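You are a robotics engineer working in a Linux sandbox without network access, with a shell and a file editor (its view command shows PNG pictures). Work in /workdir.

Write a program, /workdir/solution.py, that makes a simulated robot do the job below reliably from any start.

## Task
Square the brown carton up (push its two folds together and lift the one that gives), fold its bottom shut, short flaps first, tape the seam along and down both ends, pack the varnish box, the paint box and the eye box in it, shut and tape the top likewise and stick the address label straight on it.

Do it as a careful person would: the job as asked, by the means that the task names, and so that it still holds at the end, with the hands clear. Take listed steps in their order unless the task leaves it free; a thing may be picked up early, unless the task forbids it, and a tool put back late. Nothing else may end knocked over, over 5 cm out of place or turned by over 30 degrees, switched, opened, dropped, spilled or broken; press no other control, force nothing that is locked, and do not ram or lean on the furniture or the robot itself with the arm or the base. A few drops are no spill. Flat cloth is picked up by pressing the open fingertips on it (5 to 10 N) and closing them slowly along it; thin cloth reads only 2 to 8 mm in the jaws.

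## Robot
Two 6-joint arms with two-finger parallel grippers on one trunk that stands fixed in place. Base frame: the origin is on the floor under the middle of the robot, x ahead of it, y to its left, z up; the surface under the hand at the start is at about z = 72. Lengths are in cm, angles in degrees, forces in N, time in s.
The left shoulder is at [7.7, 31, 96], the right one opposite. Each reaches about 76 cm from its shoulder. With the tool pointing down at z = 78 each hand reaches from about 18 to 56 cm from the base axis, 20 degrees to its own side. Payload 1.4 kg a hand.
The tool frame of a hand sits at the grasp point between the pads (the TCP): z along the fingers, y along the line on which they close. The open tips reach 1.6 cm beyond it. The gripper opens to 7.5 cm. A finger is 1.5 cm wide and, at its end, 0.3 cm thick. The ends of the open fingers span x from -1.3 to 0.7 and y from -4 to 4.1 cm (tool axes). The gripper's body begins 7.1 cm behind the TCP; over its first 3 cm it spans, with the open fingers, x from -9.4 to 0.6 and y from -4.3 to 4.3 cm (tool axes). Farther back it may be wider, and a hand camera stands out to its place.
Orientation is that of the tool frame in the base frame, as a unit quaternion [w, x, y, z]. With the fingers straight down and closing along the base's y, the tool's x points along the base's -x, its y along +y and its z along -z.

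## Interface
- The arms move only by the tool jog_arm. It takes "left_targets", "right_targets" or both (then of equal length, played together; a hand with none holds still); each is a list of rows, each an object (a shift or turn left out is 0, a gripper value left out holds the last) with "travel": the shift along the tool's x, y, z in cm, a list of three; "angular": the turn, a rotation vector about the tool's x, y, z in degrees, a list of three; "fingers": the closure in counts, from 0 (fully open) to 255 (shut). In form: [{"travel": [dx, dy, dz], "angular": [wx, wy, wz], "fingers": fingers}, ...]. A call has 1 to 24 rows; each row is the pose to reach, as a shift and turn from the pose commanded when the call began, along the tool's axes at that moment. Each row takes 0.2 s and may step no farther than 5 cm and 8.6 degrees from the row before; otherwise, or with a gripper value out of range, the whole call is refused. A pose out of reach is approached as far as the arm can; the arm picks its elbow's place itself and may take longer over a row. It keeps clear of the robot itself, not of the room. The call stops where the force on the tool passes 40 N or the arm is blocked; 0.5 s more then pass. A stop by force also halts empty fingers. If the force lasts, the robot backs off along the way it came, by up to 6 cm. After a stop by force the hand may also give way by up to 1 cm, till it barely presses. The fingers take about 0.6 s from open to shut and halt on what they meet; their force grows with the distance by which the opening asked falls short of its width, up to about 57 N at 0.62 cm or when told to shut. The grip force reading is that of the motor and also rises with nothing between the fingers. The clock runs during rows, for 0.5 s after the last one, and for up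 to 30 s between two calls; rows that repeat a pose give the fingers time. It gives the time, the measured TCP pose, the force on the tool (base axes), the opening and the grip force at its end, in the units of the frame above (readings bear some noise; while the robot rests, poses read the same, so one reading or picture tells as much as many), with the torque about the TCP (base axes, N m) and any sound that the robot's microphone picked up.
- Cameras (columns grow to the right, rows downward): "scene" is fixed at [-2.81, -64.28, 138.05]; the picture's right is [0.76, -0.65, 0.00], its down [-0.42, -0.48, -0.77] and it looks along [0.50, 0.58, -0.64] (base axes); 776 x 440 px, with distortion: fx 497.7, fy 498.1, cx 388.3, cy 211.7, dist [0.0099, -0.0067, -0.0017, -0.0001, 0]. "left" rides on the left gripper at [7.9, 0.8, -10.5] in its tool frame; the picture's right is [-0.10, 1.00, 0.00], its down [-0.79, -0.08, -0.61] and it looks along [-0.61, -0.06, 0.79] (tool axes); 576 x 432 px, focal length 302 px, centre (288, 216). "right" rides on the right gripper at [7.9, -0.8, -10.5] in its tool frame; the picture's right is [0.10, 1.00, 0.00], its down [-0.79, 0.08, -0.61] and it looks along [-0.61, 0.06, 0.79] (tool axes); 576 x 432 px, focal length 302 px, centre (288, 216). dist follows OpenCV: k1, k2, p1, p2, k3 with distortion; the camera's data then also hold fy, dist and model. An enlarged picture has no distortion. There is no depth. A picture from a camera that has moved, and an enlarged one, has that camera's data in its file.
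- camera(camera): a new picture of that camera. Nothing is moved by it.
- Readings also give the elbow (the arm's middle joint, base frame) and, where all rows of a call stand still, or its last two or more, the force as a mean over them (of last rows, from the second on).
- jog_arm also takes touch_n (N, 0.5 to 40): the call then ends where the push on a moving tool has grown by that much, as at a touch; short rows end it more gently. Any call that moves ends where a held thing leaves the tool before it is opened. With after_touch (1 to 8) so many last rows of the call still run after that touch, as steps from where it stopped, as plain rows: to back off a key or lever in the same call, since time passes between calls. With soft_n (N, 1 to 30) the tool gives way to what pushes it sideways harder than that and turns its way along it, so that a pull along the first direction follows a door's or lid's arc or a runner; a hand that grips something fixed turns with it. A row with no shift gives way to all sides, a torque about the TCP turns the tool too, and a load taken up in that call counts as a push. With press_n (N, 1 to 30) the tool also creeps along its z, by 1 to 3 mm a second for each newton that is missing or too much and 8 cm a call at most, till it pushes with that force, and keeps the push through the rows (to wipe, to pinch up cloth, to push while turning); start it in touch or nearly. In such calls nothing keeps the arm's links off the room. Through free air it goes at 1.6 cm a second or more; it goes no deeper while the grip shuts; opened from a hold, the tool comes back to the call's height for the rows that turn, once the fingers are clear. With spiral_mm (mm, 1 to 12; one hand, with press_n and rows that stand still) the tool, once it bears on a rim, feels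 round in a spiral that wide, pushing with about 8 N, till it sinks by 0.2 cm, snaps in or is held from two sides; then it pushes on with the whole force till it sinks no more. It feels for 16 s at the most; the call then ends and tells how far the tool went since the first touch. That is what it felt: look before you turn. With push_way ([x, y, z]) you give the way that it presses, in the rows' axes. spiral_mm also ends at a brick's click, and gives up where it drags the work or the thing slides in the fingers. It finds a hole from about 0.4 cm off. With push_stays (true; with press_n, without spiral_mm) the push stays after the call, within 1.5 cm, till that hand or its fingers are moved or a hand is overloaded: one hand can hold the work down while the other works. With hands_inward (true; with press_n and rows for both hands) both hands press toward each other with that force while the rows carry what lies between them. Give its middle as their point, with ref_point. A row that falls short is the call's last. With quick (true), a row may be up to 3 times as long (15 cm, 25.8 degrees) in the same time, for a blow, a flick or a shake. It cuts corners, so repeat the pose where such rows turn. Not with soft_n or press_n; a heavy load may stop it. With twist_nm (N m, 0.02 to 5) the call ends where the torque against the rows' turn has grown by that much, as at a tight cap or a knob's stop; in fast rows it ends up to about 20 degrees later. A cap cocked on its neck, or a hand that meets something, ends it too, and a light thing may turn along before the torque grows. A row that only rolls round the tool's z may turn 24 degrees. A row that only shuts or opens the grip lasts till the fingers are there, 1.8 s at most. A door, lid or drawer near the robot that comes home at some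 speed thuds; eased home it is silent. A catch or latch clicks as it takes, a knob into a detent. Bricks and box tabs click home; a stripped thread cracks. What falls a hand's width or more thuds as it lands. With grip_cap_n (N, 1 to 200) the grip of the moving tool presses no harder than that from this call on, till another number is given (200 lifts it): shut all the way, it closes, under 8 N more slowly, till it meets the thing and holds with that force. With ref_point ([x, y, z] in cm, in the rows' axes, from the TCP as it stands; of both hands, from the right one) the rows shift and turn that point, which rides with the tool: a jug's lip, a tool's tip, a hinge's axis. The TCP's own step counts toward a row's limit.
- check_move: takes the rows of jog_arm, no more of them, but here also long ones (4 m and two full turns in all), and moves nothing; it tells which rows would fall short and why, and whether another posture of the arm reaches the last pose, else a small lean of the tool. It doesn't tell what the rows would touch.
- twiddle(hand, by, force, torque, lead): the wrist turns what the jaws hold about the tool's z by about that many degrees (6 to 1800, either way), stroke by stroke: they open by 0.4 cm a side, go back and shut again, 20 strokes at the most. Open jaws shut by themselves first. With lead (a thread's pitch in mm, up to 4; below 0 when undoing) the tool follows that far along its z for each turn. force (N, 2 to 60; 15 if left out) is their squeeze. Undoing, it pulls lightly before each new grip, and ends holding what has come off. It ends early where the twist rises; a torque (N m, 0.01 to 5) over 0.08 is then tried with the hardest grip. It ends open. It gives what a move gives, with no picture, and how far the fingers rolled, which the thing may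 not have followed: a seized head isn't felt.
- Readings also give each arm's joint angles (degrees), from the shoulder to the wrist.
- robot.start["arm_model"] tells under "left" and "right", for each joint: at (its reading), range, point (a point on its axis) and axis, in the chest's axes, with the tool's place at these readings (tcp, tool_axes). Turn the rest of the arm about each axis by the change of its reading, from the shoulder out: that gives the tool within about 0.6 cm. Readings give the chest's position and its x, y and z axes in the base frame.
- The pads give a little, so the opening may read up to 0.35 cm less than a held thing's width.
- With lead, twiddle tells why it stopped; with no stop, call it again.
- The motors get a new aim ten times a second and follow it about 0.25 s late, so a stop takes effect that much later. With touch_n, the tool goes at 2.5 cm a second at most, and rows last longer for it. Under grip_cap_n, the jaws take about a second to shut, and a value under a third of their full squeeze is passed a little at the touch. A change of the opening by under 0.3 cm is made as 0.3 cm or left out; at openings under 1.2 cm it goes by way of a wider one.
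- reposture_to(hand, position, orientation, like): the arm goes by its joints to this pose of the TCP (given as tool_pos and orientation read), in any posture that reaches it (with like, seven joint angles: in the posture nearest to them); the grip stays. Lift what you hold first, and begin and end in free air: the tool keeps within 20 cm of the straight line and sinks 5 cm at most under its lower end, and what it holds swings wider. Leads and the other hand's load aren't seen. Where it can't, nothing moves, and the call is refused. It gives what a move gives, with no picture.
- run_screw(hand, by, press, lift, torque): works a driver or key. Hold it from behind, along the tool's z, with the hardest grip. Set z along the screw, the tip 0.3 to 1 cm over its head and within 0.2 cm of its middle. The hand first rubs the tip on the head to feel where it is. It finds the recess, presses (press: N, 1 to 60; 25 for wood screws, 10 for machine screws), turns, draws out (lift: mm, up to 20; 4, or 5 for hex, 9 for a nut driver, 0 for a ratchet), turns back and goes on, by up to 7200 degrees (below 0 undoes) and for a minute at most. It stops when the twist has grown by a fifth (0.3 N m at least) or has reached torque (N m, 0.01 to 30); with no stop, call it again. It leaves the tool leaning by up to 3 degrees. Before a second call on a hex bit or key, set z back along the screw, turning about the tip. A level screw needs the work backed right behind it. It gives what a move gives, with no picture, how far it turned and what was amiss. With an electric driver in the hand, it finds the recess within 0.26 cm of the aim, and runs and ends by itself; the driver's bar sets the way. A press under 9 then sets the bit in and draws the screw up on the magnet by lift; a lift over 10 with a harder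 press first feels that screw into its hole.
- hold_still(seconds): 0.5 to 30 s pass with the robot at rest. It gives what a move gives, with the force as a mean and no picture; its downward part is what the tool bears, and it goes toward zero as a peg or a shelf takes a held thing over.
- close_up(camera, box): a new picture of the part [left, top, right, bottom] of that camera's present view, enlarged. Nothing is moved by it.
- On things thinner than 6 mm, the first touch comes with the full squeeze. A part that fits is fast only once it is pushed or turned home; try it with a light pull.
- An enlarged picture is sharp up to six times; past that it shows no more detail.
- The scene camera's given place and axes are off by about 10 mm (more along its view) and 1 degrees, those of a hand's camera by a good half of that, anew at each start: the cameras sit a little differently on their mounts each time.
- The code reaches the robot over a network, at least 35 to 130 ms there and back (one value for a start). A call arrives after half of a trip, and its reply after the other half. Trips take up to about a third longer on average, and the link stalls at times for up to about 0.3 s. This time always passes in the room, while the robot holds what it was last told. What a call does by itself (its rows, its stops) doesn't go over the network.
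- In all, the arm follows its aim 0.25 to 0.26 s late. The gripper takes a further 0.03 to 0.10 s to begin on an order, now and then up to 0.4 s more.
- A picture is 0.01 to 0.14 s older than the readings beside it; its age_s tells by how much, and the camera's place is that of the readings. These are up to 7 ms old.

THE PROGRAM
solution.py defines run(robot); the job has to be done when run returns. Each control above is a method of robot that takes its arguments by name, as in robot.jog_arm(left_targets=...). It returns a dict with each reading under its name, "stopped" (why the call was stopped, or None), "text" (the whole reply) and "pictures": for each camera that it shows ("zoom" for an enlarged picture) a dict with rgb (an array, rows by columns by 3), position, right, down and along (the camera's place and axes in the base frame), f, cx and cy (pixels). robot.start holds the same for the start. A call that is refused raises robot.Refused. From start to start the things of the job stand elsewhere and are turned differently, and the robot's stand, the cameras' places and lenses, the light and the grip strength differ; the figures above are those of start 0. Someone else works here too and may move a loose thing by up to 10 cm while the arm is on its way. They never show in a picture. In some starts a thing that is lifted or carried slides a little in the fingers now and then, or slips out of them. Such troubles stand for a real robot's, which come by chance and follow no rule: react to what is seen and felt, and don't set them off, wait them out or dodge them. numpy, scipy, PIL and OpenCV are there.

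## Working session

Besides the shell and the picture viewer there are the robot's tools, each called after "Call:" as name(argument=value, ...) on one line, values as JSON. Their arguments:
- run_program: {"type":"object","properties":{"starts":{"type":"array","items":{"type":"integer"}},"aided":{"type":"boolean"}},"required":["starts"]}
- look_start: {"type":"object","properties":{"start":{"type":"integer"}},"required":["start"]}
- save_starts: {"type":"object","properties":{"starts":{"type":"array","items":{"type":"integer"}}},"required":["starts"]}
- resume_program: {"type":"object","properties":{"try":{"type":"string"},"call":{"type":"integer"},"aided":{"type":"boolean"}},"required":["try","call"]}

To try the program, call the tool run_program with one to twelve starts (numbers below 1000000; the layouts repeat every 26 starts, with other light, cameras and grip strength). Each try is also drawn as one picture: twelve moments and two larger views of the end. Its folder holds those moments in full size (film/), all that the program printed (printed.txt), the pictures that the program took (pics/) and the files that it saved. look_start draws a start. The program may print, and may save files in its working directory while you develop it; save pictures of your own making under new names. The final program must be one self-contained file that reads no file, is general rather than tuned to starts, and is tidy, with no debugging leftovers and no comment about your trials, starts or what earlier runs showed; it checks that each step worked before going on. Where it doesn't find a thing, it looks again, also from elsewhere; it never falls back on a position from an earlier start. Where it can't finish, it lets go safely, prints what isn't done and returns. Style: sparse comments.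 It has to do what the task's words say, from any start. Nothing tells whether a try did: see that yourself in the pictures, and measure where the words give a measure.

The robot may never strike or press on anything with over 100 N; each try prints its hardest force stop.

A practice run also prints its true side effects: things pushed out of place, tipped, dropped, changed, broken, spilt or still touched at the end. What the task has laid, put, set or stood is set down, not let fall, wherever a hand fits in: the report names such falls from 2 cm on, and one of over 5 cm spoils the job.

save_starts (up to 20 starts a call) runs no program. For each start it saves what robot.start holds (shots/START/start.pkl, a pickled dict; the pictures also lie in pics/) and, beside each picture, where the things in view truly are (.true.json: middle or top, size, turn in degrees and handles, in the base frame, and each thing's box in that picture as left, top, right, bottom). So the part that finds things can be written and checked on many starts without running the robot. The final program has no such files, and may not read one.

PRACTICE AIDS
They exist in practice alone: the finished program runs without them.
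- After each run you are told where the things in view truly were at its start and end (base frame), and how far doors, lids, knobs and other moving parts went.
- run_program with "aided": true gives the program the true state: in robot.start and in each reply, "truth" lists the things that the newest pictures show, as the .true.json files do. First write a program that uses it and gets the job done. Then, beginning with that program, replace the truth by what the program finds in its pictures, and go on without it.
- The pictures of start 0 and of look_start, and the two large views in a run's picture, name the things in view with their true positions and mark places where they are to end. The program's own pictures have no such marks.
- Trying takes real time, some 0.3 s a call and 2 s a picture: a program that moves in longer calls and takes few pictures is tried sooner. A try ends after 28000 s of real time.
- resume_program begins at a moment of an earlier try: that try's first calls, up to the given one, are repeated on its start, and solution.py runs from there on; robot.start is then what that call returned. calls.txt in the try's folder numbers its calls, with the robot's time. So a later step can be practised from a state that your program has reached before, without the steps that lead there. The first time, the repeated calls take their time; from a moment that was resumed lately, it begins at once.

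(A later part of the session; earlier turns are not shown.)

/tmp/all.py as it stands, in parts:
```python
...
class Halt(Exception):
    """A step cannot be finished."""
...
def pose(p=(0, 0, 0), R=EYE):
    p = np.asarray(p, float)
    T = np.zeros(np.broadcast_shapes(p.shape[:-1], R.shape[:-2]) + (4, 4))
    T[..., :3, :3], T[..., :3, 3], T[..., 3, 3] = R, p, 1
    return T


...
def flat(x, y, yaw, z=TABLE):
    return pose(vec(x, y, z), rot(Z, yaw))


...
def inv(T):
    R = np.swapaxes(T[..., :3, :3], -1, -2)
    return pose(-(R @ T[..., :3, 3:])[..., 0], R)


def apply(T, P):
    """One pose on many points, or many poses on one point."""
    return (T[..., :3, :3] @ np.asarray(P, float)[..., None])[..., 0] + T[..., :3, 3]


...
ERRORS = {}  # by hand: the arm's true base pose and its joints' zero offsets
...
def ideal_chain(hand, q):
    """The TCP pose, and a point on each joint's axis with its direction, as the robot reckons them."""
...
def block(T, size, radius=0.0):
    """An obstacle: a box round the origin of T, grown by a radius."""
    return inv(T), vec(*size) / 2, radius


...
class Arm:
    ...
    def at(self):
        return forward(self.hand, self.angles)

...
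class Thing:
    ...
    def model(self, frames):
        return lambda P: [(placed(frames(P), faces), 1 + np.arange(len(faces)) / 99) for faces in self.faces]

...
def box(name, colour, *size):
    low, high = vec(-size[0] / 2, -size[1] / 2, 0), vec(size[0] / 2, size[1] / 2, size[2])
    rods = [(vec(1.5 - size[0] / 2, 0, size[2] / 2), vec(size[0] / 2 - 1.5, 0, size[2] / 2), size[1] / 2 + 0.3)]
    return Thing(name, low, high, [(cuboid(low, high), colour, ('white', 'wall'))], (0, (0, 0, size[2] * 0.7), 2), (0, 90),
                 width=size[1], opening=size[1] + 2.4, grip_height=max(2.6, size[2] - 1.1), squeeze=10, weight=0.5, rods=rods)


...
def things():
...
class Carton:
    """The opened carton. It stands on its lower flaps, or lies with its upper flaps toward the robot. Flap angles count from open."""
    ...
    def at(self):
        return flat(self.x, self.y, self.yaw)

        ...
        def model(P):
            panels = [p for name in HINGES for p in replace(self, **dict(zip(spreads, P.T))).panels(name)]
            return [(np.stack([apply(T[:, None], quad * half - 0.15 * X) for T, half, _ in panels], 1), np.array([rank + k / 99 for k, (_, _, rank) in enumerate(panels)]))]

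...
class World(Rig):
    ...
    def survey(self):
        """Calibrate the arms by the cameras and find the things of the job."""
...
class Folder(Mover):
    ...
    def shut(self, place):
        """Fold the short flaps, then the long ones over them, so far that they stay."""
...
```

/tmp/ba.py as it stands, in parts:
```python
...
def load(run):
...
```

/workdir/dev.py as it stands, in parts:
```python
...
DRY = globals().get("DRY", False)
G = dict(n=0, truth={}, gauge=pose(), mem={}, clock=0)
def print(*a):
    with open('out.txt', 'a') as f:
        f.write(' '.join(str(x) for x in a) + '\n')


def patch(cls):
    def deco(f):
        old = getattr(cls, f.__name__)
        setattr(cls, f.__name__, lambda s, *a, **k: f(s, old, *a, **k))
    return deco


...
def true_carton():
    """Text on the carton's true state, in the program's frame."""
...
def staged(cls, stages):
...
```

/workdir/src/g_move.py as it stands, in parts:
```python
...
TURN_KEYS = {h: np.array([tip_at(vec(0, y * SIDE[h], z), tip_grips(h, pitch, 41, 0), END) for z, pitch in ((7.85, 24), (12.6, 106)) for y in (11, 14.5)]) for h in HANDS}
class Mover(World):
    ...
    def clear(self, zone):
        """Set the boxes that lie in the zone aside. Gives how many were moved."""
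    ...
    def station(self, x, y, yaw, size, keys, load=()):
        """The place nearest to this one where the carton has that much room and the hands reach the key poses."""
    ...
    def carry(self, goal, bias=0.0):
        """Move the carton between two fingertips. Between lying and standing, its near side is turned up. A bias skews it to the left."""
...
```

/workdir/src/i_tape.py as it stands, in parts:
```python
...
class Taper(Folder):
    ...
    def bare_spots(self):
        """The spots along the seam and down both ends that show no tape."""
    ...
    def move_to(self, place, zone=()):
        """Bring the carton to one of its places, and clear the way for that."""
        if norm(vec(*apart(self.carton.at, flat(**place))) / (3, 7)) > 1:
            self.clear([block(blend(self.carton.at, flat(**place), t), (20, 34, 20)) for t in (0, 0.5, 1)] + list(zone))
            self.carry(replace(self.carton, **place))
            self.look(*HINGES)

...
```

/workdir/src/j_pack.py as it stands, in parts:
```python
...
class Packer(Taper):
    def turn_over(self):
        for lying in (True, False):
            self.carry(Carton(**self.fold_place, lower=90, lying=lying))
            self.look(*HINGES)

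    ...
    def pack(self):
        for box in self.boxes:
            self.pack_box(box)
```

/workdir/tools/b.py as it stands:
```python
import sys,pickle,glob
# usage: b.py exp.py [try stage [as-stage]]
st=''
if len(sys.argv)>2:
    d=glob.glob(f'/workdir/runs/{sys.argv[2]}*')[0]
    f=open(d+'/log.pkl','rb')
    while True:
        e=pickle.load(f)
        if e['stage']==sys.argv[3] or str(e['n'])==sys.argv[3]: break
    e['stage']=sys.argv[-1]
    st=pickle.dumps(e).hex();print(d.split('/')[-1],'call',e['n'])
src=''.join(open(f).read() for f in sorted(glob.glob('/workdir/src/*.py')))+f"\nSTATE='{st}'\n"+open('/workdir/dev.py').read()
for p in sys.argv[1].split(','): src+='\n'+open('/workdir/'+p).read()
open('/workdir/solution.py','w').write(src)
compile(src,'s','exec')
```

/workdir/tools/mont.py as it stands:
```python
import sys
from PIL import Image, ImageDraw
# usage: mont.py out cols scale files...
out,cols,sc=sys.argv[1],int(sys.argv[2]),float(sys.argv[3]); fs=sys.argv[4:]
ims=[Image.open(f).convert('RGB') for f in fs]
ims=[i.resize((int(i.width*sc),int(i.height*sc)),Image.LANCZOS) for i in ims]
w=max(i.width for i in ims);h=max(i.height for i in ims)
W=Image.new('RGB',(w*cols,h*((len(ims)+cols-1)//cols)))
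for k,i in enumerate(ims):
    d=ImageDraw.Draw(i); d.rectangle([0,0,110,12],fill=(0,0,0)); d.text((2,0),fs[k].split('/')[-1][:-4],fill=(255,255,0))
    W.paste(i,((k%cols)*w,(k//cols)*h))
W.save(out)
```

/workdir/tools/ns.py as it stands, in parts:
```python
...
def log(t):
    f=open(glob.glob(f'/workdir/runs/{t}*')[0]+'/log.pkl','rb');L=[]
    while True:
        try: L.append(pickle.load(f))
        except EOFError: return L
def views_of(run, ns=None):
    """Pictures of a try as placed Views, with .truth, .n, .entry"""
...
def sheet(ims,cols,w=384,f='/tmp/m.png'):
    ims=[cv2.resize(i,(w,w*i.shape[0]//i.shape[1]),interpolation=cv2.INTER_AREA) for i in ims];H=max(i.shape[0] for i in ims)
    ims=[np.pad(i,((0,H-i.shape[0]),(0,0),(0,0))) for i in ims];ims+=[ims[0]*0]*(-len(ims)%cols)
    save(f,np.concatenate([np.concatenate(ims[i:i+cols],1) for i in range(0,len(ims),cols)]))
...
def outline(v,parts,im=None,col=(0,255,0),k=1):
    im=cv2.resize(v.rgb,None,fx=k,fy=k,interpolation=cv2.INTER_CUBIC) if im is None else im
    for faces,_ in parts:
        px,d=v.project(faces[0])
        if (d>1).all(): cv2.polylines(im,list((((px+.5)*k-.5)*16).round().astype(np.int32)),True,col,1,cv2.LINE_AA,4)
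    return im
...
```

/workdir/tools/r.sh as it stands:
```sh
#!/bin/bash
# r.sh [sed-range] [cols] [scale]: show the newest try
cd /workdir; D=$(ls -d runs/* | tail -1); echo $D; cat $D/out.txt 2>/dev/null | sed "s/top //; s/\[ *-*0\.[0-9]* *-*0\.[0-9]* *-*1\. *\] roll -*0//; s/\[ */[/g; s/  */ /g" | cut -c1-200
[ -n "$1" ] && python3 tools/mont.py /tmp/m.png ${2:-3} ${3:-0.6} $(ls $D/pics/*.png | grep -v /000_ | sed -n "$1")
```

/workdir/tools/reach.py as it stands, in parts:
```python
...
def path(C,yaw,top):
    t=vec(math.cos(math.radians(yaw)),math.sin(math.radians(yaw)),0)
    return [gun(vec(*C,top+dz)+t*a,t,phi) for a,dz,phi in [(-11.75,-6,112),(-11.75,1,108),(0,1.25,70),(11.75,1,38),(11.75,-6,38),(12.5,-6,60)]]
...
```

```bash
cd /workdir && ls runs/065_start28/film && python3 tools/mont.py /tmp/m.png 3 0.6 runs/066_start28/film/0[2345]*.png runs/065_start28/film/*.png | head -3; grep -n "" runs/065_start28/calls.txt | sed -n '1,3p;295,345p' | cut -c1-150
```

```text
00_510s.png
01_511s.png
02_539s.png
03_545s.png
04_550s.png
05_580s.png
06_580s.png
07_603s.png
08_638s.png
09_672s.png
10_711s.png
11_712s.png
1:1 4.0 s jog_arm
2:2 8.3 s jog_arm
3:3 8.4 s camera
295:295 612.0 s jog_arm
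296:296 613.2 s jog_arm
297:297 615.0 s jog_arm
298:298 616.6 s jog_arm
299:299 618.1 s jog_arm
300:300 619.0 s jog_arm
301:301 620.6 s jog_arm
302:302 622.2 s jog_arm
303:303 623.3 s jog_arm
304:304 624.8 s jog_arm
305:305 626.2 s jog_arm
306:306 627.3 s jog_arm
307:307 628.7 s jog_arm
308:308 630.6 s jog_arm
309:309 632.2 s jog_arm
310:310 633.9 s jog_arm
311:311 637.9 s jog_arm
312:312 639.3 s jog_arm
313:313 642.0 s jog_arm
314:314 644.7 s jog_arm
315:315 647.1 s jog_arm
316:316 649.3 s jog_arm
317:317 650.7 s jog_arm
318:318 651.8 s jog_arm
319:319 652.8 s jog_arm
320:320 655.9 s jog_arm
321:321 657.4 s jog_arm
322:322 659.0 s jog_arm
323:323 660.0 s jog_arm
324:324 661.8 s jog_arm
325:325 663.3 s jog_arm
326:326 666.5 s jog_arm
327:327 668.8 s jog_arm
328:328 670.6 s jog_arm
329:329 672.3 s jog_arm
330:330 677.0 s jog_arm
331:331 682.6 s jog_arm
332:332 686.4 s jog_arm
333:333 688.1 s jog_arm
334:334 689.9 s jog_arm
335:335 691.4 s jog_arm
336:336 692.8 s jog_arm
337:337 697.3 s jog_arm
338:338 701.4 s jog_arm
339:339 701.5 s camera
340:340 705.6 s jog_arm
341:341 711.2 s jog_arm
342:342 712.2 s jog_arm
343:343 712.4 s camera
```

View /tmp/m.png

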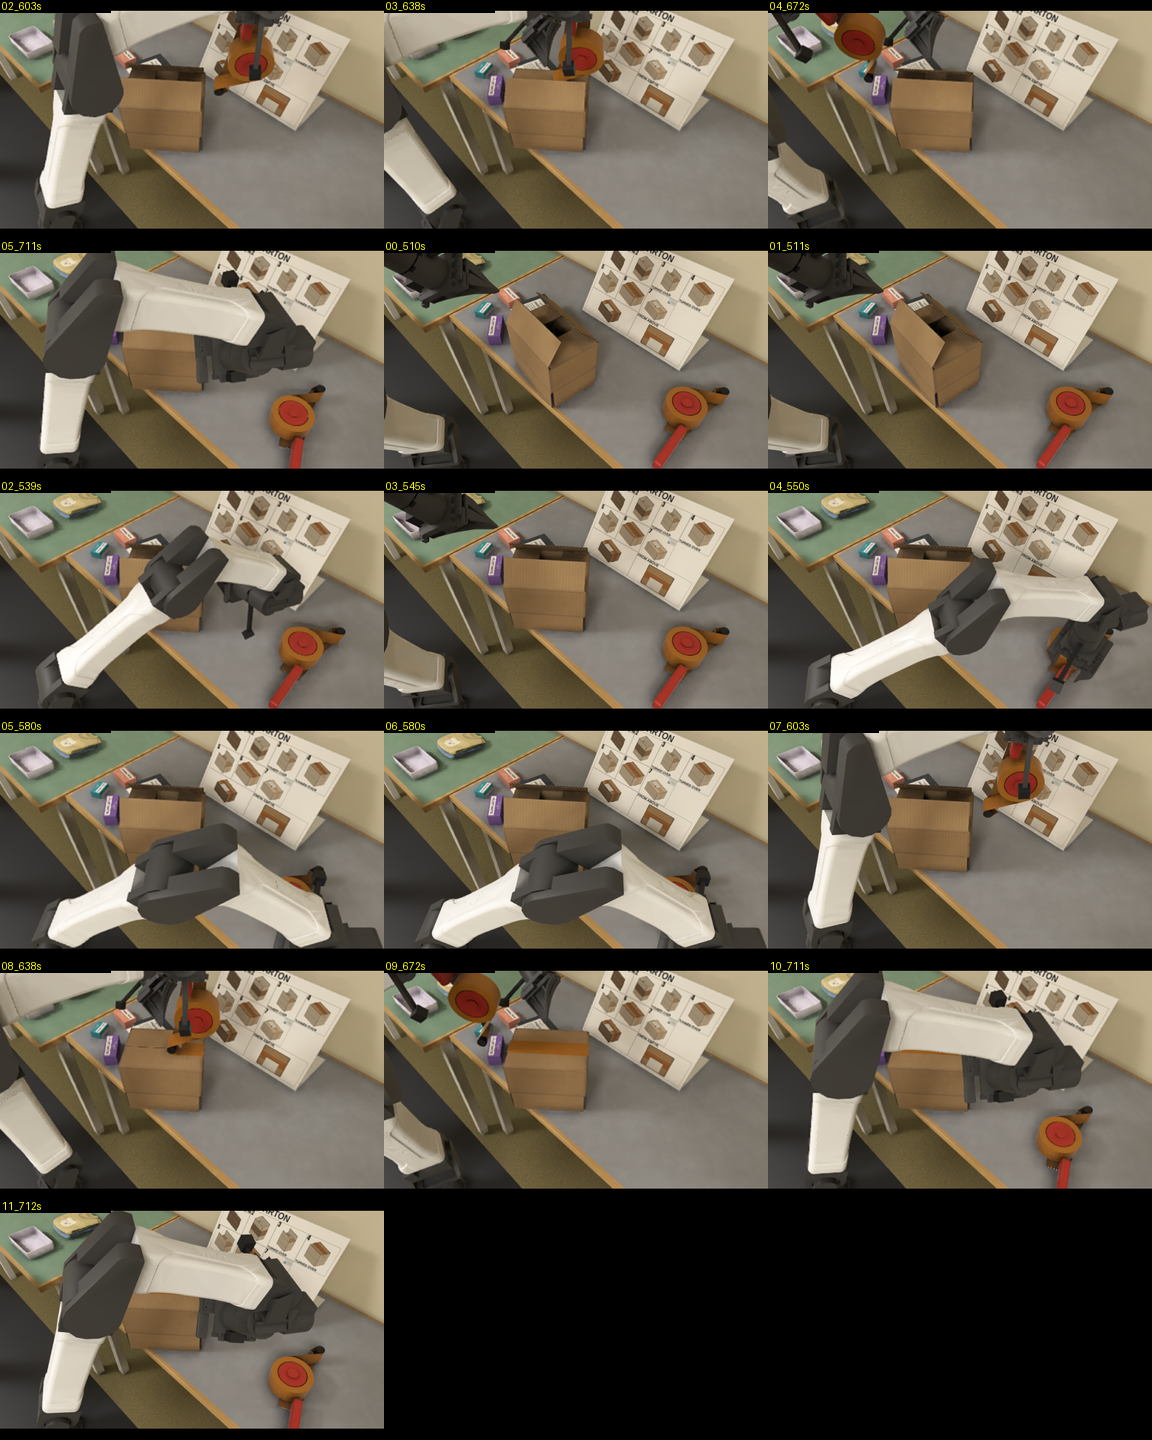

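```bash
cd /workdir && cat > exp/j4.py <<'EOF'
Job = Packer
def back(g):
    g.move_to(g.fold_place)
    if not DRY:
        bare = g.bare_spots()
        print('bare', bare[:, 1:].tolist())
        if len(bare) > 10: raise Halt('no tape')
def fake(g):
    g.survey()
    g.fold_place = g.station(max(37, g.edge + 8.5), -14, 3, (15, 16), TURN_KEYS)
    g.flat.at = None
    g.clear([block(flat(**g.fold_place), (30, 32, 20))])
    g.carton = Carton(**g.fold_place, near=90, far=90, left=90, right=90)
@patch(Packer)
def pack_box(g, old, box):
    old(g, box)
    if not DRY:
        M, txt = true_carton()
        t = G['now'].get(box.name)
        print('  packed', txt, t and (apply(inv(g.carton.at) @ G['gauge'], t['centre']).round(1), t['yaw'], t['tilt']))
run = staged(Job, [('fake', fake), ('back', back), ('turn', lambda g: g.turn_over()), ('pack', lambda g: g.pack()), ('shut2', lambda g: g.shut(g.fold_place) if not DRY else 0)])
EOF
python3 tools/b.py exp/j4.py 063_start39 end back
```

```text
063_start39 call 358
```

Call:
resume_program(try="063_start39", call=358, aided=true)

```text
start 39: the program ran to its end; ended at 746 s after 79 calls; force stops 0; side effects: none; picture: runs/067_start39/film.png
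truly, at the start (base frame, cm): varnish box middle [31.8, 23.4, 74.1], turned -7.0 degrees; brown carton inside top [31.9, -6.5, 79.8], turned -80.0 degrees; paint box middle [39.4, 12.9, 73.6], turned 85.0 degrees; eye box middle [43.6, 26.8, 73.4], turned -158.0 degrees; address label middle [57.8, 16.0, 79.5], turned -79.0 degrees; brown carton left bottom flap middle [27.4, -4.2, 72.8], turned to 0.0 degrees (shut 90.0, open 0.0); brown carton left wall middle [35.8, -2.8, 72.8], turned to 2.0 degrees (shut 90.0, open 0.0); brown carton front bottom flap middle [27.5, -7.2, 72.2], turned to 0.0 degrees (shut 90.0, open 0.0); brown carton left top flap middle [44.2, -1.3, 72.8], turned to 0.0 degrees (shut 90.0, open 0.0); brown carton back bottom flap middle [30.0, -22.0, 73.1], turned to 0.0 degrees (shut 90.0, open 0.0); brown carton back wall middle [38.8, -20.5, 73.1], turned to 178.0 degrees (shut 90.0, open 0.0); brown carton front top flap middle [45.1, -4.2, 72.2], turned to 0.0 degrees (shut 90.0, open 0.0); brown carton right bottom flap middle [30.9, -24.9, 72.4], turned to -0.0 degrees (shut 90.0, open 0.0); brown carton right wall middle [39.3, -23.5, 72.4], turned to 2.0 degrees (shut 90.0, open 0.0); brown carton back top flap middle [47.6, -19.0, 73.1], turned to 0.0 degrees (shut 90.0, open 0.0); brown carton right top flap middle [47.7, -22.1, 72.4], turned to -0.0 degrees (shut 90.0, open 0.0)
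truly, at the end (base frame, cm): brown carton middle [26.9, -16.2, 84.6], turned -91.0 degrees; varnish box middle [31.8, 23.4, 74.1], turned -7.0 degrees; brown carton inside top [34.5, -16.4, 89.1], turned -91.0 degrees; paint box middle [34.6, 35.0, 73.6], turned 89.0 degrees; eye box middle [43.6, 26.8, 73.4], turned -158.0 degrees; address label middle [57.8, 16.0, 79.5], turned -79.0 degrees; doll back middle [37.8, -82.5, 73.2], turned -90.0 degrees; brown carton right top flap middle [34.3, -27.1, 76.2], turned to -0.0 degrees (shut 90.0, open 0.0); brown carton left bottom flap middle [34.7, -9.5, 89.3], turned to 89.9 degrees (shut 90.0, open 0.0); brown carton left wall middle [34.8, -5.7, 84.6], turned to 89.9 degrees (shut 90.0, open 0.0); brown carton front top flap middle [26.8, -16.2, 75.8], turned to -0.5 degrees (shut 90.0, open 0.0); red tape gun middle [52.9, -54.5, 74.9], turned 24.0 degrees; doll head middle [37.8, -92.5, 75.0], turned -90.0 degrees
truly, parts that move: brown carton left bottom flap turns from 90 (shut) to 0 (open) degrees: 0 at the start, 0 to 90 on the way, 89.9 at the end; brown carton left wall turns from 90 (shut) to 0 (open) degrees: 2 at the start, 2 to 90 on the way, 89.9 at the end; brown carton front bottom flap turns from 90 (shut) to 0 (open) degrees: 0 at the start, 0 to 90.3 on the way, 90.2 at the end; brown carton left top flap turns from 90 (shut) to 0 (open) degrees: 0 at the start, 0 to 1.2 on the way, 1.2 at the end; brown carton back bottom flap turns from 90 (shut) to 0 (open) degrees: 0 at the start, 0 to 90.3 on the way, 90.2 at the end; brown carton back wall turns from 90 (shut) to 0 (open) degrees: 178 at the start, 90.1 to 178 on the way, 90.1 at the end; brown carton front top flap turns from 90 (shut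) to 0 (open) degrees: 0 at the start, -0.8 to 1 on the way, -0.5 at the end; brown carton right bottom flap turns from 90 (shut) to 0 (open) degrees: -0 at the start, -0 to 90 on the way, 89.9 at the end
```

```bash
cd /workdir && tools/r.sh
```

```text
runs/067_start39
== back call 358 t 606.1
358 > carry (37.0 -15.0) yaw 0.0 skew -0.0 n90 f90 l90 r90
373 SEEN (37.0 -14.8) yaw -1.5 skew 0.8 n84 f91 l81 r50 like 0.71 1s | TRUE (36.9 -15.0 z84.6) yaw -0.4 skew -0.1 up -1.00 Bb=90 Bf=90 Bl=90 Br=90
bare []
== turn call 379 t 653.0
379 > carry (37.0 -15.0) yaw 0.0 skew 0.0 n0 f0 l0 r0
394 SEEN (40.3 -17.1) yaw 2.3 skew 0.0 n9 f-19 l1 r10 like 0.81 1s | TRUE (36.3 -16.6 z84.6) yaw 2.7 skew -0.1 up -1.00 Bb=90 Bf=90 Bl=90 Br=90
394 > carry (37.0 -15.0) yaw 0.0 skew 0.0 n0 f0 l0 r0
409 SEEN (34.9 -15.7) yaw -0.8 skew 0.0 n5 f-2 l-3 r7 like 0.72 1s | TRUE (35.5 -15.9 z84.6) yaw -0.7 skew -0.1 up -1.00 Bb=90 Bf=90 Br=90
== pack call 409 t 705.3
409 > pick left varnish box
412 seen varnish box False [0. 0.] 
412 seen varnish box False [76.54 -0.01] 
412 seen varnish box False [50.01 -0.08] 
412 seen varnish box False [37.03 -0.26] 
412 > search varnish box
416 seen varnish box False [48.54 -0.01] 
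416 seen varnish box False [50.01 -0.11] 
416 seen varnish box False [37.11 -0.28] 
419 seen varnish box False [48.54 -0.01] 
419 seen varnish box False [50.01 -0.11] 
419 seen varnish box False [37.11 -0.28] 
422 seen varnish box False [100.08 -0.01] 
422 seen varnish box False [50.01 -0.11] 
422 seen varnish box False [37.11 -0.28] 
425 seen varnish box False [100.08 -0.01] 
425 seen varnish box False [50.01 -0.11] 
425 seen varnish box False [37.11 -0.28] 
428 seen varnish box False [100.08 -0.01] 
428 seen varnish box False [50.01 -0.11] 
428 seen varnish box False [37.11 -0.28] 
431 seen varnish box False [90.59 -0.01] 
431 seen varnish box False [111.76 -0.07] 
431 seen varnish box False [50.01 -0.11] 
434 seen varnish box False [90.59 -0.01] 
434 seen varnish box False [111.76 -0.07] 
434 seen varnish box False [50.01 -0.11] 
437 seen varnish box False [90.59 -0.01] 
437 seen varnish box False [111.76 -0.07] 
437 seen varnish box False [50.01 -0.11] 
HALT Halt('the varnish box is not to be found') [('pack', 1665), ('pack_box', 1895), ('pack_box', 1644), ('hand_over', 1641), ('shift_box', 1188), ('shift', 1149), ('pick', 1112), ('still_there', 1090
```

```bash
cd /workdir && ls runs/067_start39/pics/*.png | sed 's/.*\///' | tr '\n' ' '; cat tools/ns.py; cat src/d_sight.py | sed -n 1,75p
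```

```text
403_scene.png 416_left.png 417_right.png 418_scene.png 421_left.png 424_right.png 438_left.png 439_right.png 440_scene.png 453_left.png 454_right.png 455_scene.png 457_left.png 458_scene.png 459_scene.png 462_left.png 465_right.png 468_right.png 471_left.png 474_left.png 477_left.png 480_left.png 484_right.png """from ns import *: the final code's names, for offline use."""
import glob,json,pickle,sys,os,time,types
exec(compile(''.join(open(f).read() for f in sorted(glob.glob('/workdir/src/*.py'))),'/tmp/all.py','exec'))
open('/tmp/all.py','w').write(''.join(open(f).read() for f in sorted(glob.glob('/workdir/src/*.py'))))
np.set_printoptions(precision=2,suppress=True,linewidth=170)
ERRORS.update({h:(pose(),np.zeros(6)) for h in HANDS})
def log(t):
    f=open(glob.glob(f'/workdir/runs/{t}*')[0]+'/log.pkl','rb');L=[]
    while True:
        try: L.append(pickle.load(f))
        except EOFError: return L
def views_of(run, ns=None):
    """Pictures of a try as placed Views, with .truth, .n, .entry"""
    d=glob.glob(f'/workdir/runs/{run}*')[0];V=[]
    fs=sorted((f for f in glob.glob(d+'/pics/*.png') if '/000_' not in f),key=lambda f:int(f.split('/')[-1].split('_')[0]))
    L=[e for e in log(run) if e['pics']]
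    for f,e in zip(fs[len(fs)-len(L):],L):
        if ns and e['n'] not in ns: continue
        cam,p=next(iter(e['pics'].items()))
        v=View(e['cam'],{**p,'rgb':cv2.imread(f)[:,:,::-1]},{h:types.SimpleNamespace(**e['arms'][h]) for h in HANDS})
        v.truth,v.n,v.entry,v.file=e['r'].get('truth'),e['n'],e,f
        if 'greys' in e['plain']:
            ERRORS.update(e['errors']);v.place(e['plain']['mounts']);v.grey=e['plain']['greys'][v.camera]
        V.append(v)
    return V
def save(f,im): cv2.imwrite(f,np.ascontiguousarray(im[:,:,::-1]))
def sheet(ims,cols,w=384,f='/tmp/m.png'):
    ims=[cv2.resize(i,(w,w*i.shape[0]//i.shape[1]),interpolation=cv2.INTER_AREA) for i in ims];H=max(i.shape[0] for i in ims)
    ims=[np.pad(i,((0,H-i.shape[0]),(0,0),(0,0))) for i in ims];ims+=[ims[0]*0]*(-len(ims)%cols)
    save(f,np.concatenate([np.concatenate(ims[i:i+cols],1) for i in range(0,len(ims),cols)]))
def cal(s):
    V,mounts,E,P=pickle.load(open(f'/workdir/cache/cal{s}.pkl','rb'));ERRORS.update(E)
    return V,mounts,P,{t['name']:t for v in V for t in v.truth or []}
def outline(v,parts,im=None,col=(0,255,0),k=1):
    im=cv2.resize(v.rgb,None,fx=k,fy=k,interpolation=cv2.INTER_CUBIC) if im is None else im
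    for faces,_ in parts:
        px,d=v.project(faces[0])
        if (d>1).all(): cv2.polylines(im,list((((px+.5)*k-.5)*16).round().astype(np.int32)),True,col,1,cv2.LINE_AA,4)
    return im
def crop(v,im,P,k=1,m=15):
    px=v.project(P.reshape(-1,3))[0];c=(px.min(0)+px.max(0))/2;r=max(np.ptp(px,axis=0))/2+m
    return cv2.warpAffine(im,np.array([[1,0,-(c[0]-r)*k],[0,1,-(c[1]-r)*k]]).round(),(int(2*r*k),)*2)
def truth_frames(T):
    o={}
    c=T['brown carton inside'];o['flat carton']=flat(*c['top'][:2],c['yaw']+90)@pose(vec(4.5,0,0))
    for n,k,d in(('leaflet','leaflet',90),('label feeder','address label',90),('tape gun','red tape gun',0),*[(b,b,0) for b in('varnish box','paint box','eye box')]):
        if k in T: o[n]=flat(*T[k]['centre'][:2],T[k]['yaw']+d)@pose(vec(2.6*(n=='label feeder'),0,0))
    return o
def survey_views(run):
    """The survey's views, placed with the try's final calibration, and the first logged state after it."""
    e=next(e for e in log(run) if 'edge' in e['plain'] and e['stage']);ERRORS.update(e['errors'])
    V=[v for v in views_of(run,range(e['n']+1))][:23];ERRORS.update(e['errors'])
    for v in V: v.place(e['plain']['mounts']);v.grey=e['plain']['greys'][v.camera]
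    return V,e
def true_gun(v,G0):
    from scipy.optimize import least_squares
    t=next((t for t in v.truth if t['name']=='red tape gun'),None);gauge=v.entry['G']['gauge']
    if t is None: return None
    G0=inv(gauge)@G0;d=np.array(t['handles'][0])-t['centre']
    def miss(w):
        R=Rotation.from_rotvec(w,degrees=True).as_matrix()@G0[:3,:3]
        return [*(R@vec(-9.33,-1.72,0)-d)/0.08,(np.degrees(np.arccos(R[2,2]))-t['tilt'])/0.5,sin(heading(R[:,0])-t['yaw'])*norm(R[:2,0])*100,*(w/4)]
    return gauge@pose(t['centre'],Rotation.from_rotvec(least_squares(miss,np.zeros(3)).x,degrees=True).as_matrix()@G0[:3,:3])@pose(-2.9*Z)


# ------------------------------------------------------------------- sight

def corners(low, high):
    return vec(*grid(*zip(low, high)))


def arm_hulls(hand, q, gap):
    """Point sets whose hulls cover the gripper, and those that cover the rest of the arm."""
    T, at, ways = chain(hand, q)
    finger = np.concatenate([corners((-1.5, -0.25, 1), (0.9, 0.55, 1.85)), corners((-5, -0.25, -5), (0.9, 2.9, -4)), corners((-9.5, -0.25, -7), (0.9, 2, -6))])
    gripper = [(finger + Y * gap / 2) * (1, s, 1) for s in (-1, 1)] + [corners((-10, -5.5, -10), (1.6, 5.5, -6.3))]
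    rods = [(apply(T, a), apply(T, b), r) for a, b, r in BODY_RODS[3:]] + link_rods(hand, at, ways) + [(at[0] - 6 * Z, at[2], 5.0)]
    return [apply(T, P) for P in gripper], [rod_hull(*rod) for rod in rods]


def rod_hull(a, b, radius):
    T, half, _ = rod_block(a, b, 0)
    return apply(inv(T), corners(-half - radius, half + radius))


class View:
    """A picture without distortion, the pose of its camera, and where the robot hides the room."""

    def __init__(self, camera, picture, arms):
        self.camera, self.f, self.centre = camera, picture['f'], vec(picture['cx'], picture['cy']) - 0.5
        self.rgb = np.ascontiguousarray(picture['rgb'], np.uint8)
        if picture.get('dist') is not None:
            lens = lambda fy: np.array([[self.f, 0, self.centre[0]], [0, fy, self.centre[1]], [0, 0, 1]])
            self.rgb = cv2.undistort(self.rgb, lens(picture['fy']), np.asarray(picture['dist'], float), None, lens(self.f))
        self.reported = pose(picture['position'], Rotation.from_matrix(np.transpose([picture[k] for k in ('right', 'down', 'along')])).as_matrix())
        self.arms = {h: (arm.angles, arm.gap, arm.load) for h, arm in arms.items()}
        if camera in HANDS:
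            self.mount = inv(arms[camera].reported) @ self.reported

    def place(self, mounts):
        given, error = mounts[self.camera]
        self.pose = self.reported @ error
        if self.camera in HANDS:
            self.q = ideal_inverse(self.camera, self.reported @ inv(given))[0]
            self.pose = forward(self.camera, self.q) @ given @ error
        hulls = [corners((-27, -42, 86), (13, 42, 90.5))]
        for h, (q, gap, load) in self.arms.items():
            gripper, rest = arm_hulls(h, q, gap)
            hulls += gripper + rest * (h != self.camera) + [rod_hull(*apply(forward(h, q), [a, b]), r) for a, b, r in load]
        self.free = self.cover(hulls) == 0
        return self

    def project(self, P):
        d = (P - self.pose[:3, 3]) @ self.pose[:3, :3]
        return d[..., :2] / np.maximum(d[..., 2:], 0.5) * self.f + self.centre, d[..., 2]

    def cover(self, hulls):
        mask = np.zeros(self.rgb.shape[:2], np.uint8)
        for P in hulls:
            px, depth = self.project(np.concatenate([P, ((P + P[:, None]) / 2).reshape(-1, 3)]))
            if (depth > 1).any():
                cv2.fillConvexPoly(mask, cv2.convexHull(px[depth > 1].round().astype(np.int32)), 1)
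        return mask

    def sample(self, image, P):
        """The image's values at these points, and which of them are in view."""
        px, depth = self.project(P)
        size = vec(*self.free.shape[::-1]) - 1
        u, v = np.moveaxis(np.clip(px, 0, size).round().astype(int), -1, 0)
        return image[v, u], self.free[v, u] & (depth > 1) & ((px >= 0) & (px <= size)).all(-1)


# ------------------------------------------------------------- calibration

ARM_SPREAD = np.repeat([1, 2.5, 1.5, 1, 0.5, 0.5], 3)
SPREAD = np.concatenate([ARM_SPREAD, ARM_SPREAD, (1, 1, 1.5, 1, 1, 1)])
```

View /workdir/runs/067_start39/film.png

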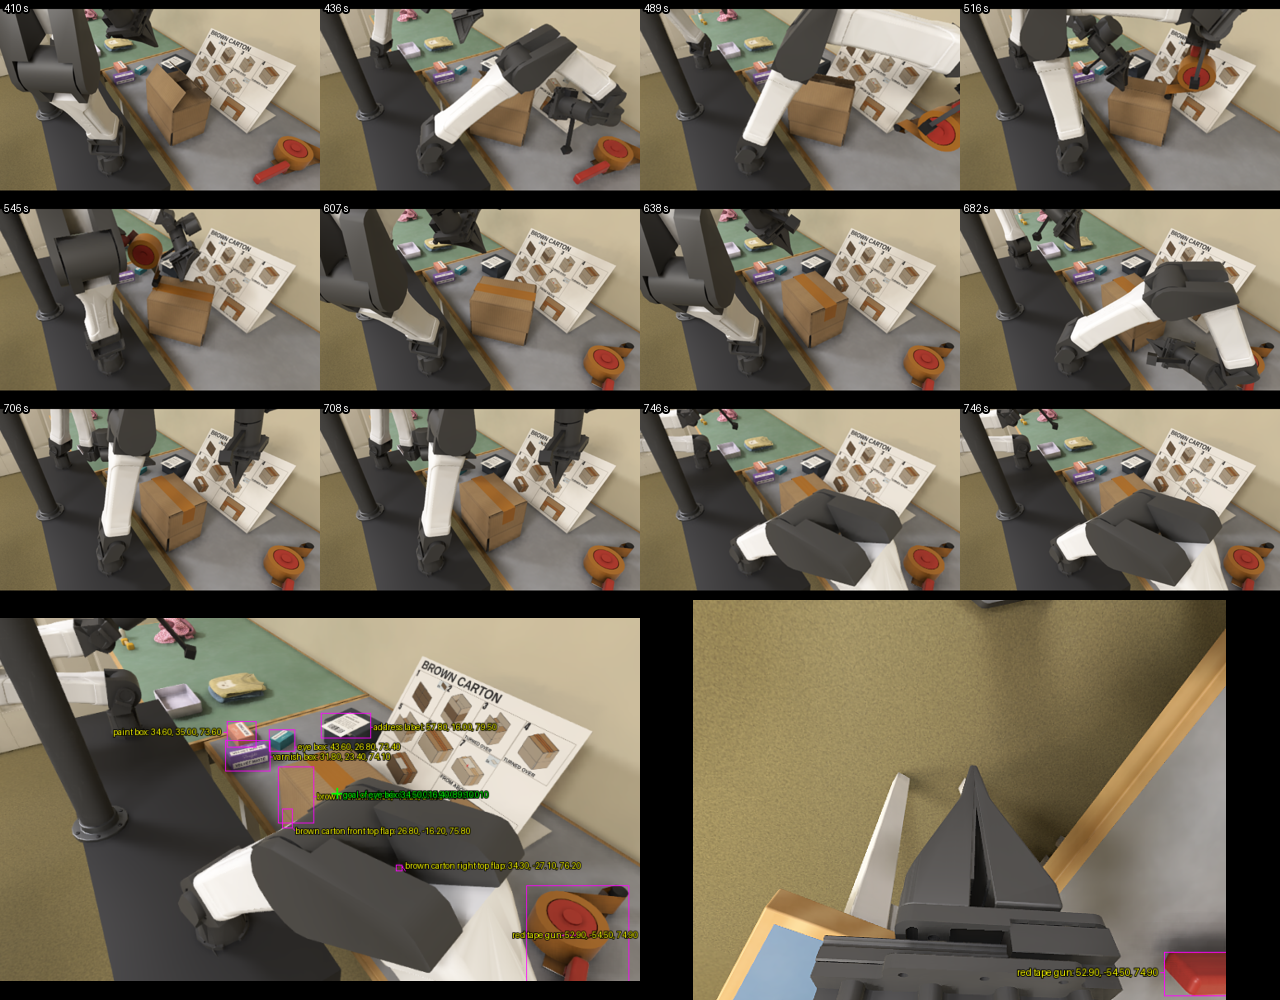

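```bash
cd /workdir/tools && cat > /tmp/t1.py <<'EOF'
import sys; sys.path.insert(0,'/workdir/tools')
from ns import *
V=views_of('067')
for v in V: print(v.n,v.camera,v.file.split('/')[-1],v.free.mean().round(2), v.grey, v.pose[:3,3])
T=things(); b=T['varnish box']; b.at=V[12].entry['things']['varnish box']; print(b.at)
sheet([outline(v,b.model(lambda P:b.at[None])(None))*v.free[...,None].astype(np.uint8) for v in V[12:18]],3,500)
EOF
python3 /tmp/t1.py
```

```text
371 left 416_left.png 0.64 [-0.01  0.    4.86] [ 24.16   8.75 115.34]
372 right 417_right.png 0.57 [ 0.03 -0.03  4.97] [ 21.25 -29.06 120.82]
373 scene 418_scene.png 0.6 [ 0.01 -0.01  4.95] [  1.18 -62.8  134.83]
376 left 421_left.png 0.61 [-0.01  0.    4.86] [ 34.27  13.12 109.03]
379 right 424_right.png 0.58 [ 0.03 -0.03  4.97] [ 25.45 -39.62 109.64]
392 left 438_left.png 0.53 [-0.01  0.    4.86] [ 13.57   8.78 105.61]
393 right 439_right.png 0.67 [ 0.03 -0.03  4.97] [ 22.04 -43.51  94.6 ]
394 scene 440_scene.png 0.33 [ 0.01 -0.01  4.95] [  1.18 -62.8  134.83]
407 left 453_left.png 0.6 [-0.01  0.    4.86] [28.1   6.32 85.88]
408 right 454_right.png 0.66 [ 0.03 -0.03  4.97] [ 30.5  -40.97 116.01]
409 scene 455_scene.png 0.47 [ 0.01 -0.01  4.95] [  1.18 -62.8  134.83]
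411 left 457_left.png 0.58 [-0.01  0.    4.86] [28.48  6.56 86.14]
412 scene 458_scene.png 0.47 [ 0.01 -0.01  4.95] [  1.18 -62.8  134.83]
413 scene 459_scene.png 0.47 [ 0.01 -0.01  4.95] [  1.18 -62.8  134.83]
416 left 462_left.png 0.6 [-0.01  0.    4.86] [23.83  7.72 88.37]
419 right 465_right.png 0.39 [ 0.03 -0.03  4.97] [ 10.61 -41.35 104.59]
422 right 468_right.png 0.66 [ 0.03 -0.03  4.97] [ 24.19 -43.3  106.91]
425 left 471_left.png 0.6 [-0.01  0.    4.86] [17.85 -7.05 95.5 ]
428 left 474_left.png 0.6 [-0.01  0.    4.86] [17.85 -7.06 95.51]
431 left 477_left.png 0.62 [-0.01  0.    4.86] [20.96  9.43 96.44]
434 left 480_left.png 0.61 [-0.01  0.    4.86] [19.19  1.61 90.88]
437 right 484_right.png 0.67 [ 0.03 -0.03  4.97] [  8.76 -54.35  92.84]
[[ 0.99  0.1   0.   32.14]
 [-0.1   0.99  0.   24.09]
 [ 0.    0.    1.   72.  ]
 [ 0.    0.    0.    1.  ]]
```

View /tmp/m.png

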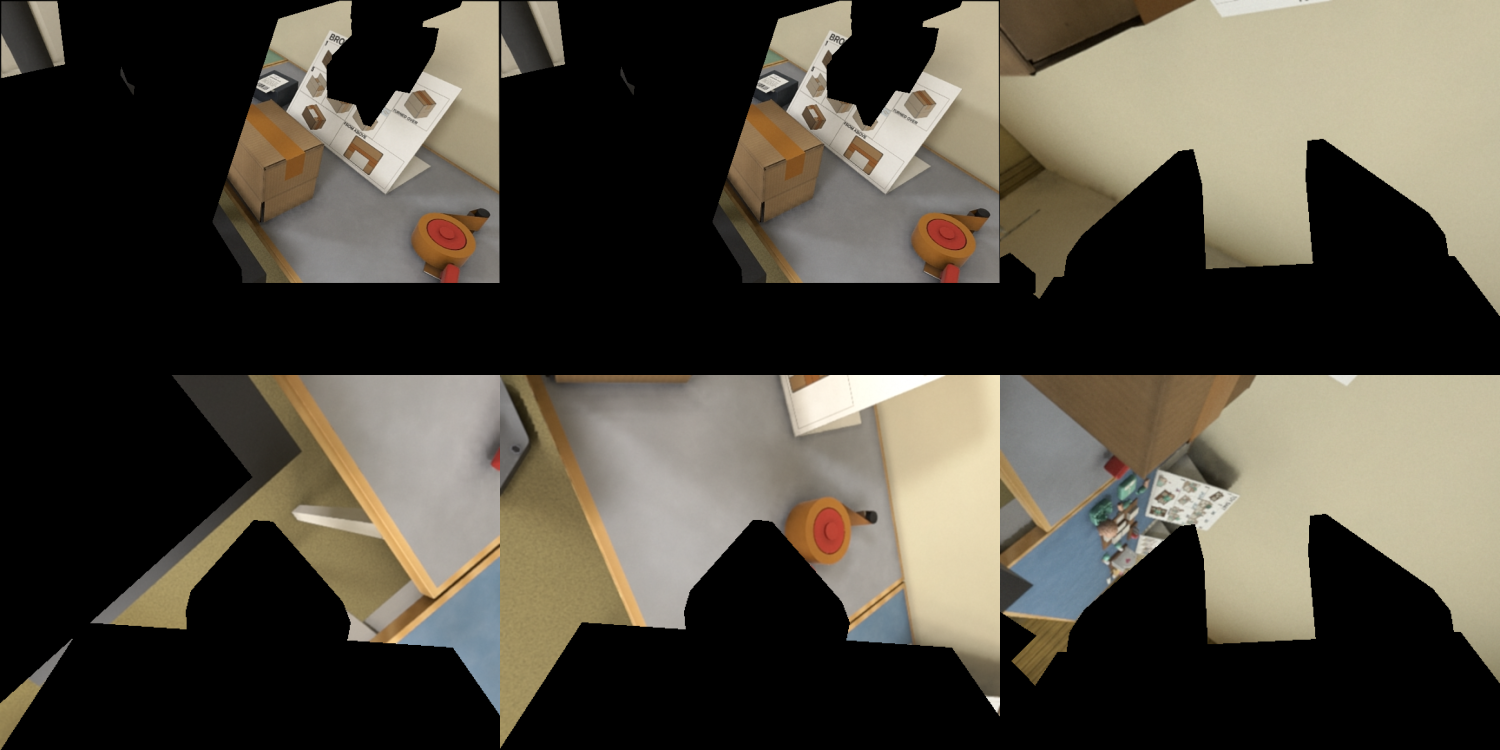

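```bash
cd /workdir/tools && cat > /tmp/t1.py <<'EOF'
import sys; sys.path.insert(0,'/workdir/tools')
from ns import *
for e in log('067'):
    if e['cam'] in ('scene',None) or e['n']<380: print(e['n'],e['cam'],*[f"{h[0]} {a['sent'].round(0)} d{(a['sent']-a['angles']).round(0)}" for h,a in e['arms'].items()])
EOF
python3 /tmp/t1.py; sed -n '378,396p' /workdir/runs/067_start39/calls.txt | tr '\n' ';'; ls /workdir/runs/067_start39
```

```text
358 None l [45. 29. 44. 80. 74. 10.] d[ 0.  1. -1.  1.  0.  0.] r [ 44. -26. 103.  82. 109. -88.] d[ 0. -0. -1.  1.  0. -0.]
371 left l [44. 17. 60. 75. 73.  8.] d[ 0. -1. -0.  0.  1. -0.] r [ 50. -25. 100.  84. 109. -51.] d[ 1.  0. -1.  1.  1.  0.]
372 right l [44. 17. 60. 75. 73.  8.] d[ 0. -1. -0.  0.  1. -0.] r [ 50. -25. 100.  84. 109. -51.] d[ 1.  0. -1.  1.  1.  0.]
373 scene l [44. 17. 60. 75. 73.  8.] d[ 0. -1. -0.  0.  1. -0.] r [ 50. -25. 100.  84. 109. -51.] d[ 1.  0. -1.  1.  1.  0.]
376 left l [26. 39. 51. 81. 51. -2.] d[-0.  0.  0. -0. -1. -0.] r [-35. -25. 110.  70.  90.   0.] d[-0.  0.  0. -0. -0.  1.]
379 right l [-35. -25. 110.  70.  90.   0.] d[ 0. -0.  1. -1.  1.  0.] r [-53.  14. 125.  79.  35.  47.] d[-0.  0.  0.  1. -1.  1.]
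379 None l [-35. -25. 110.  70.  90.   0.] d[ 0. -0.  1. -1.  1.  0.] r [-53.  14. 125.  79.  35.  47.] d[-0.  0.  0.  1. -1.  1.]
394 scene l [44. 13. 77. 62. 73.  8.] d[-24.  27. -36.  27. -32.  -7.] r [  8. -18. 102.  79.  78.  66.] d[ 47. -67.   3.  -8.  34.  94.]
409 scene l [29. 34. 60. 74. 53.  0.] d[-27.  14. -94. 161. -57.  10.] r [ 64.  -9. 107.  79. 119. -46.] d[ 73. -26.  40.  -8.  27. -14.]
409 None l [29. 34. 60. 74. 53.  0.] d[-27.  14. -94. 161. -57.  10.] r [ 64.  -9. 107.  79. 119. -46.] d[ 73. -26.  40.  -8.  27. -14.]
412 scene l [ 13.  18. 122.  40.  90.   3.] d[-41.  -1. -33. 127. -20.  12.] r [ 64.  -9. 107.  79. 119. -46.] d[ 73. -26.  40.  -8.  27. -14.]
413 scene l [ 13.  18. 122.  40.  90.   3.] d[-41.  -1. -33. 127. -20.  12.] r [ 64.  -9. 107.  79. 119. -46.] d[ 73. -26.  40.  -8.  27. -14.]
378 653.0 s jog_arm;379 653.2 s camera;380 658.5 s jog_arm;381 659.2 s jog_arm;382 664.5 s jog_arm;383 665.9 s jog_arm;384 667.1 s jog_arm;385 672.0 s jog_arm;386 673.0 s jog_arm;387 675.2 s jog_arm;388 676.4 s jog_arm;389 677.6 s jog_arm;390 680.5 s jog_arm;391 681.8 s jog_arm;392 681.9 s camera;393 681.9 s camera;394 682.0 s camera;395 683.6 s jog_arm;396 688.7 s jog_arm;calls.txt
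film
film.png
log.pkl
out.txt
pics
printed.txt
solution.py
```

```bash
cd /workdir/tools && cat > /tmp/t1.py <<'EOF'
import sys; sys.path.insert(0,'/workdir/tools')
from ns import *
for e in log('066'):
    if e['cam'] in ('scene',None) or e['n']<366: print(e['n'],e['cam'],*[f"{h[0]} {a['sent'].round(0)} d{(a['sent']-a['angles']).round(0)}" for h,a in e['arms'].items()])
e=[e for e in log('067') if e['stage']=='turn'][0]
start=pickle.load(open('/workdir/shots/13/start.pkl','rb'))
g=Packer(types.SimpleNamespace(start=start))
ERRORS.update(e['errors']);vars(g).update(e['plain'])
for h,a in e['arms'].items(): vars(g.arms[h]).update(a)
for n,at in e['things'].items(): g.things[n].at=at
g.carton=Carton(**e['carton']);print(g.carton)
last={h:a.sent for h,a in g.arms.items()}
def call(name,**a):
    print({k:len(v) for k,v in a.items() if 'targ' in k},*[a.sent.round(0) for a in g.arms.values()],*[ideal_chain(h,a.sent)[0][:3,3].round(0) for h,a in g.arms.items()])
    for a in g.arms.values(): a.angles=a.q
    return dict(stopped=None)
g.call=call
g.carry(Carton(**g.fold_place,lower=90,lying=True))
EOF
python3 /tmp/t1.py
```

```text
343 None l [-35. -25. 110.  70.  90.  -0.] d[-0. -0.  0.  0.  1.  0.] r [-29.  27.  87.  77.  41. 100.] d[ 0.  1. -1.  0. -1.  0.]
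356 left l [31. 22. 54. 76. 58. 31.] d[ 0. -1.  0. -0.  0.  0.] r [ 51. -23. 105.  76. 120. -91.] d[ 1. -0. -0.  0.  1. -0.]
357 right l [31. 22. 54. 76. 58. 31.] d[ 0. -1.  0. -0.  0.  0.] r [ 51. -23. 105.  76. 120. -91.] d[ 1. -0. -0.  0.  1. -0.]
358 scene l [31. 22. 54. 76. 58. 31.] d[ 0. -1.  0. -0.  0.  0.] r [ 51. -23. 105.  76. 120. -91.] d[ 1. -0. -0.  0.  1. -0.]
362 left l [11. 37. 68. 67. 33. 48.] d[-0.  1. -0. -0. -1.  0.] r [-35. -25. 110.  69.  90.   0.] d[-0.  0.  0. -0. -1.  0.]
365 right l [-35. -25. 110.  70.  90.  -0.] d[-0. -0.  1. -0.  0.  0.] r [-49.  23. 111.  80.  34.  55.] d[-0.  0. -0.  0. -1.  1.]
365 None l [-35. -25. 110.  70.  90.  -0.] d[-0. -0.  1. -0.  0.  0.] r [-49.  23. 111.  80.  34.  55.] d[-0.  0. -0.  0. -1.  1.]
379 scene l [41. 29. 54. 67. 71. 10.] d[ 0. -1. -0.  0.  0. -0.] r [-1. -4. 89. 79. 76. 58.] d[ 0. -0. -0. -0.  1.  0.]
396 scene l [22. 47. 47. 72. 41. 29.] d[-0. -1.  0. -0. -1.  1.] r [ 39.   3.  88.  79. 110. -40.] d[ 0. -1.  1. -0.  0. -1.]
396 None l [22. 47. 47. 72. 41. 29.] d[-0. -1.  0. -0. -1.  1.] r [ 39.   3.  88.  79. 110. -40.] d[ 0. -1.  1. -0.  0. -1.]
400 scene l [ 33.  36.  92.  50.  78. -99.] d[ 0. -1.  1. -1.  0. -0.] r [ 39.   3.  88.  79. 110. -40.] d[ 0. -1.  0. -0.  0. -0.]
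401 scene l [ 33.  36.  92.  50.  78. -99.] d[ 0. -1.  1. -1.  0. -0.] r [ 39.   3.  88.  79. 110. -40.] d[ 0. -1.  0. -0.  0. -0.]
Carton(x=np.float64(36.9663328580088), y=np.float64(-14.818515102803484), yaw=np.float64(-1.5137608386598511), skew=np.float64(0.765481021694261), near=np.float64(84.08791964690889), far=np.float64(91.27731367898431), left=np.float64(81.22200672923832), right=np.float64(50.05500565719717), lower=0.0, lying=False)
{'right_targets': 24} [-35. -25. 110.  70.  90.   0.] [-36.  12. 149.   2.  29.  -8.] [ 23.  42. 104.] [ 32. -31.  84.]
{'right_targets': 10} [-35. -25. 110.  70.  90.   0.] [-30.  12. 159. -30.  26. -30.] [ 23.  42. 104.] [ 35. -30.  83.]
{'left_targets': 23} [ 44.  31. 153. -78.  89.   9.] [-30.  12. 159. -30.  26. -30.] [35.  0. 83.] [ 35. -30.  83.]
{'left_targets': 4, 'right_targets': 4} [ 49.  33. 146. -73.  95.  10.] [-21.  13. 164. -47.  33. -18.] [36. -4. 83.] [ 35. -27.  83.]
{'left_targets': 3, 'right_targets': 3} [ 51.  32. 145. -76.  90.  11.] [-20.  13. 165. -45.  27. -17.] [34. -6. 86.] [ 33. -25.  83.]
{'left_targets': 24, 'right_targets': 24} [ 38.  23. 109.   6.  60.  36.] [-13.  22. 110.  58.  43. -18.] [35. -6. 90.] [ 34. -25.  90.]
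{'left_targets': 10, 'right_targets': 10} [33. 41. 92. 26. 46. 39.] [-11.  46.  89.  77.  48. -15.] [36. -6. 86.] [ 35. -25.  86.]
{'left_targets': 8, 'right_targets': 8} [34. 46. 95. 18. 47. 39.] [-11.  51.  92.  69.  49. -15.] [35. -5. 81.] [ 35. -25.  81.]
{'left_targets': 3, 'right_targets': 3} [32. 47. 96. 22. 49. 38.] [-12.  51.  91.  68.  54. -16.] [35. -3. 80.] [ 35. -27.  80.]
{'left_targets': 3, 'right_targets': 3} [ 28.  42. 100.  25.  48.  32.] [-18.  53.  86.  74.  56. -22.] [35.  0. 81.] [ 35. -31.  81.]
```

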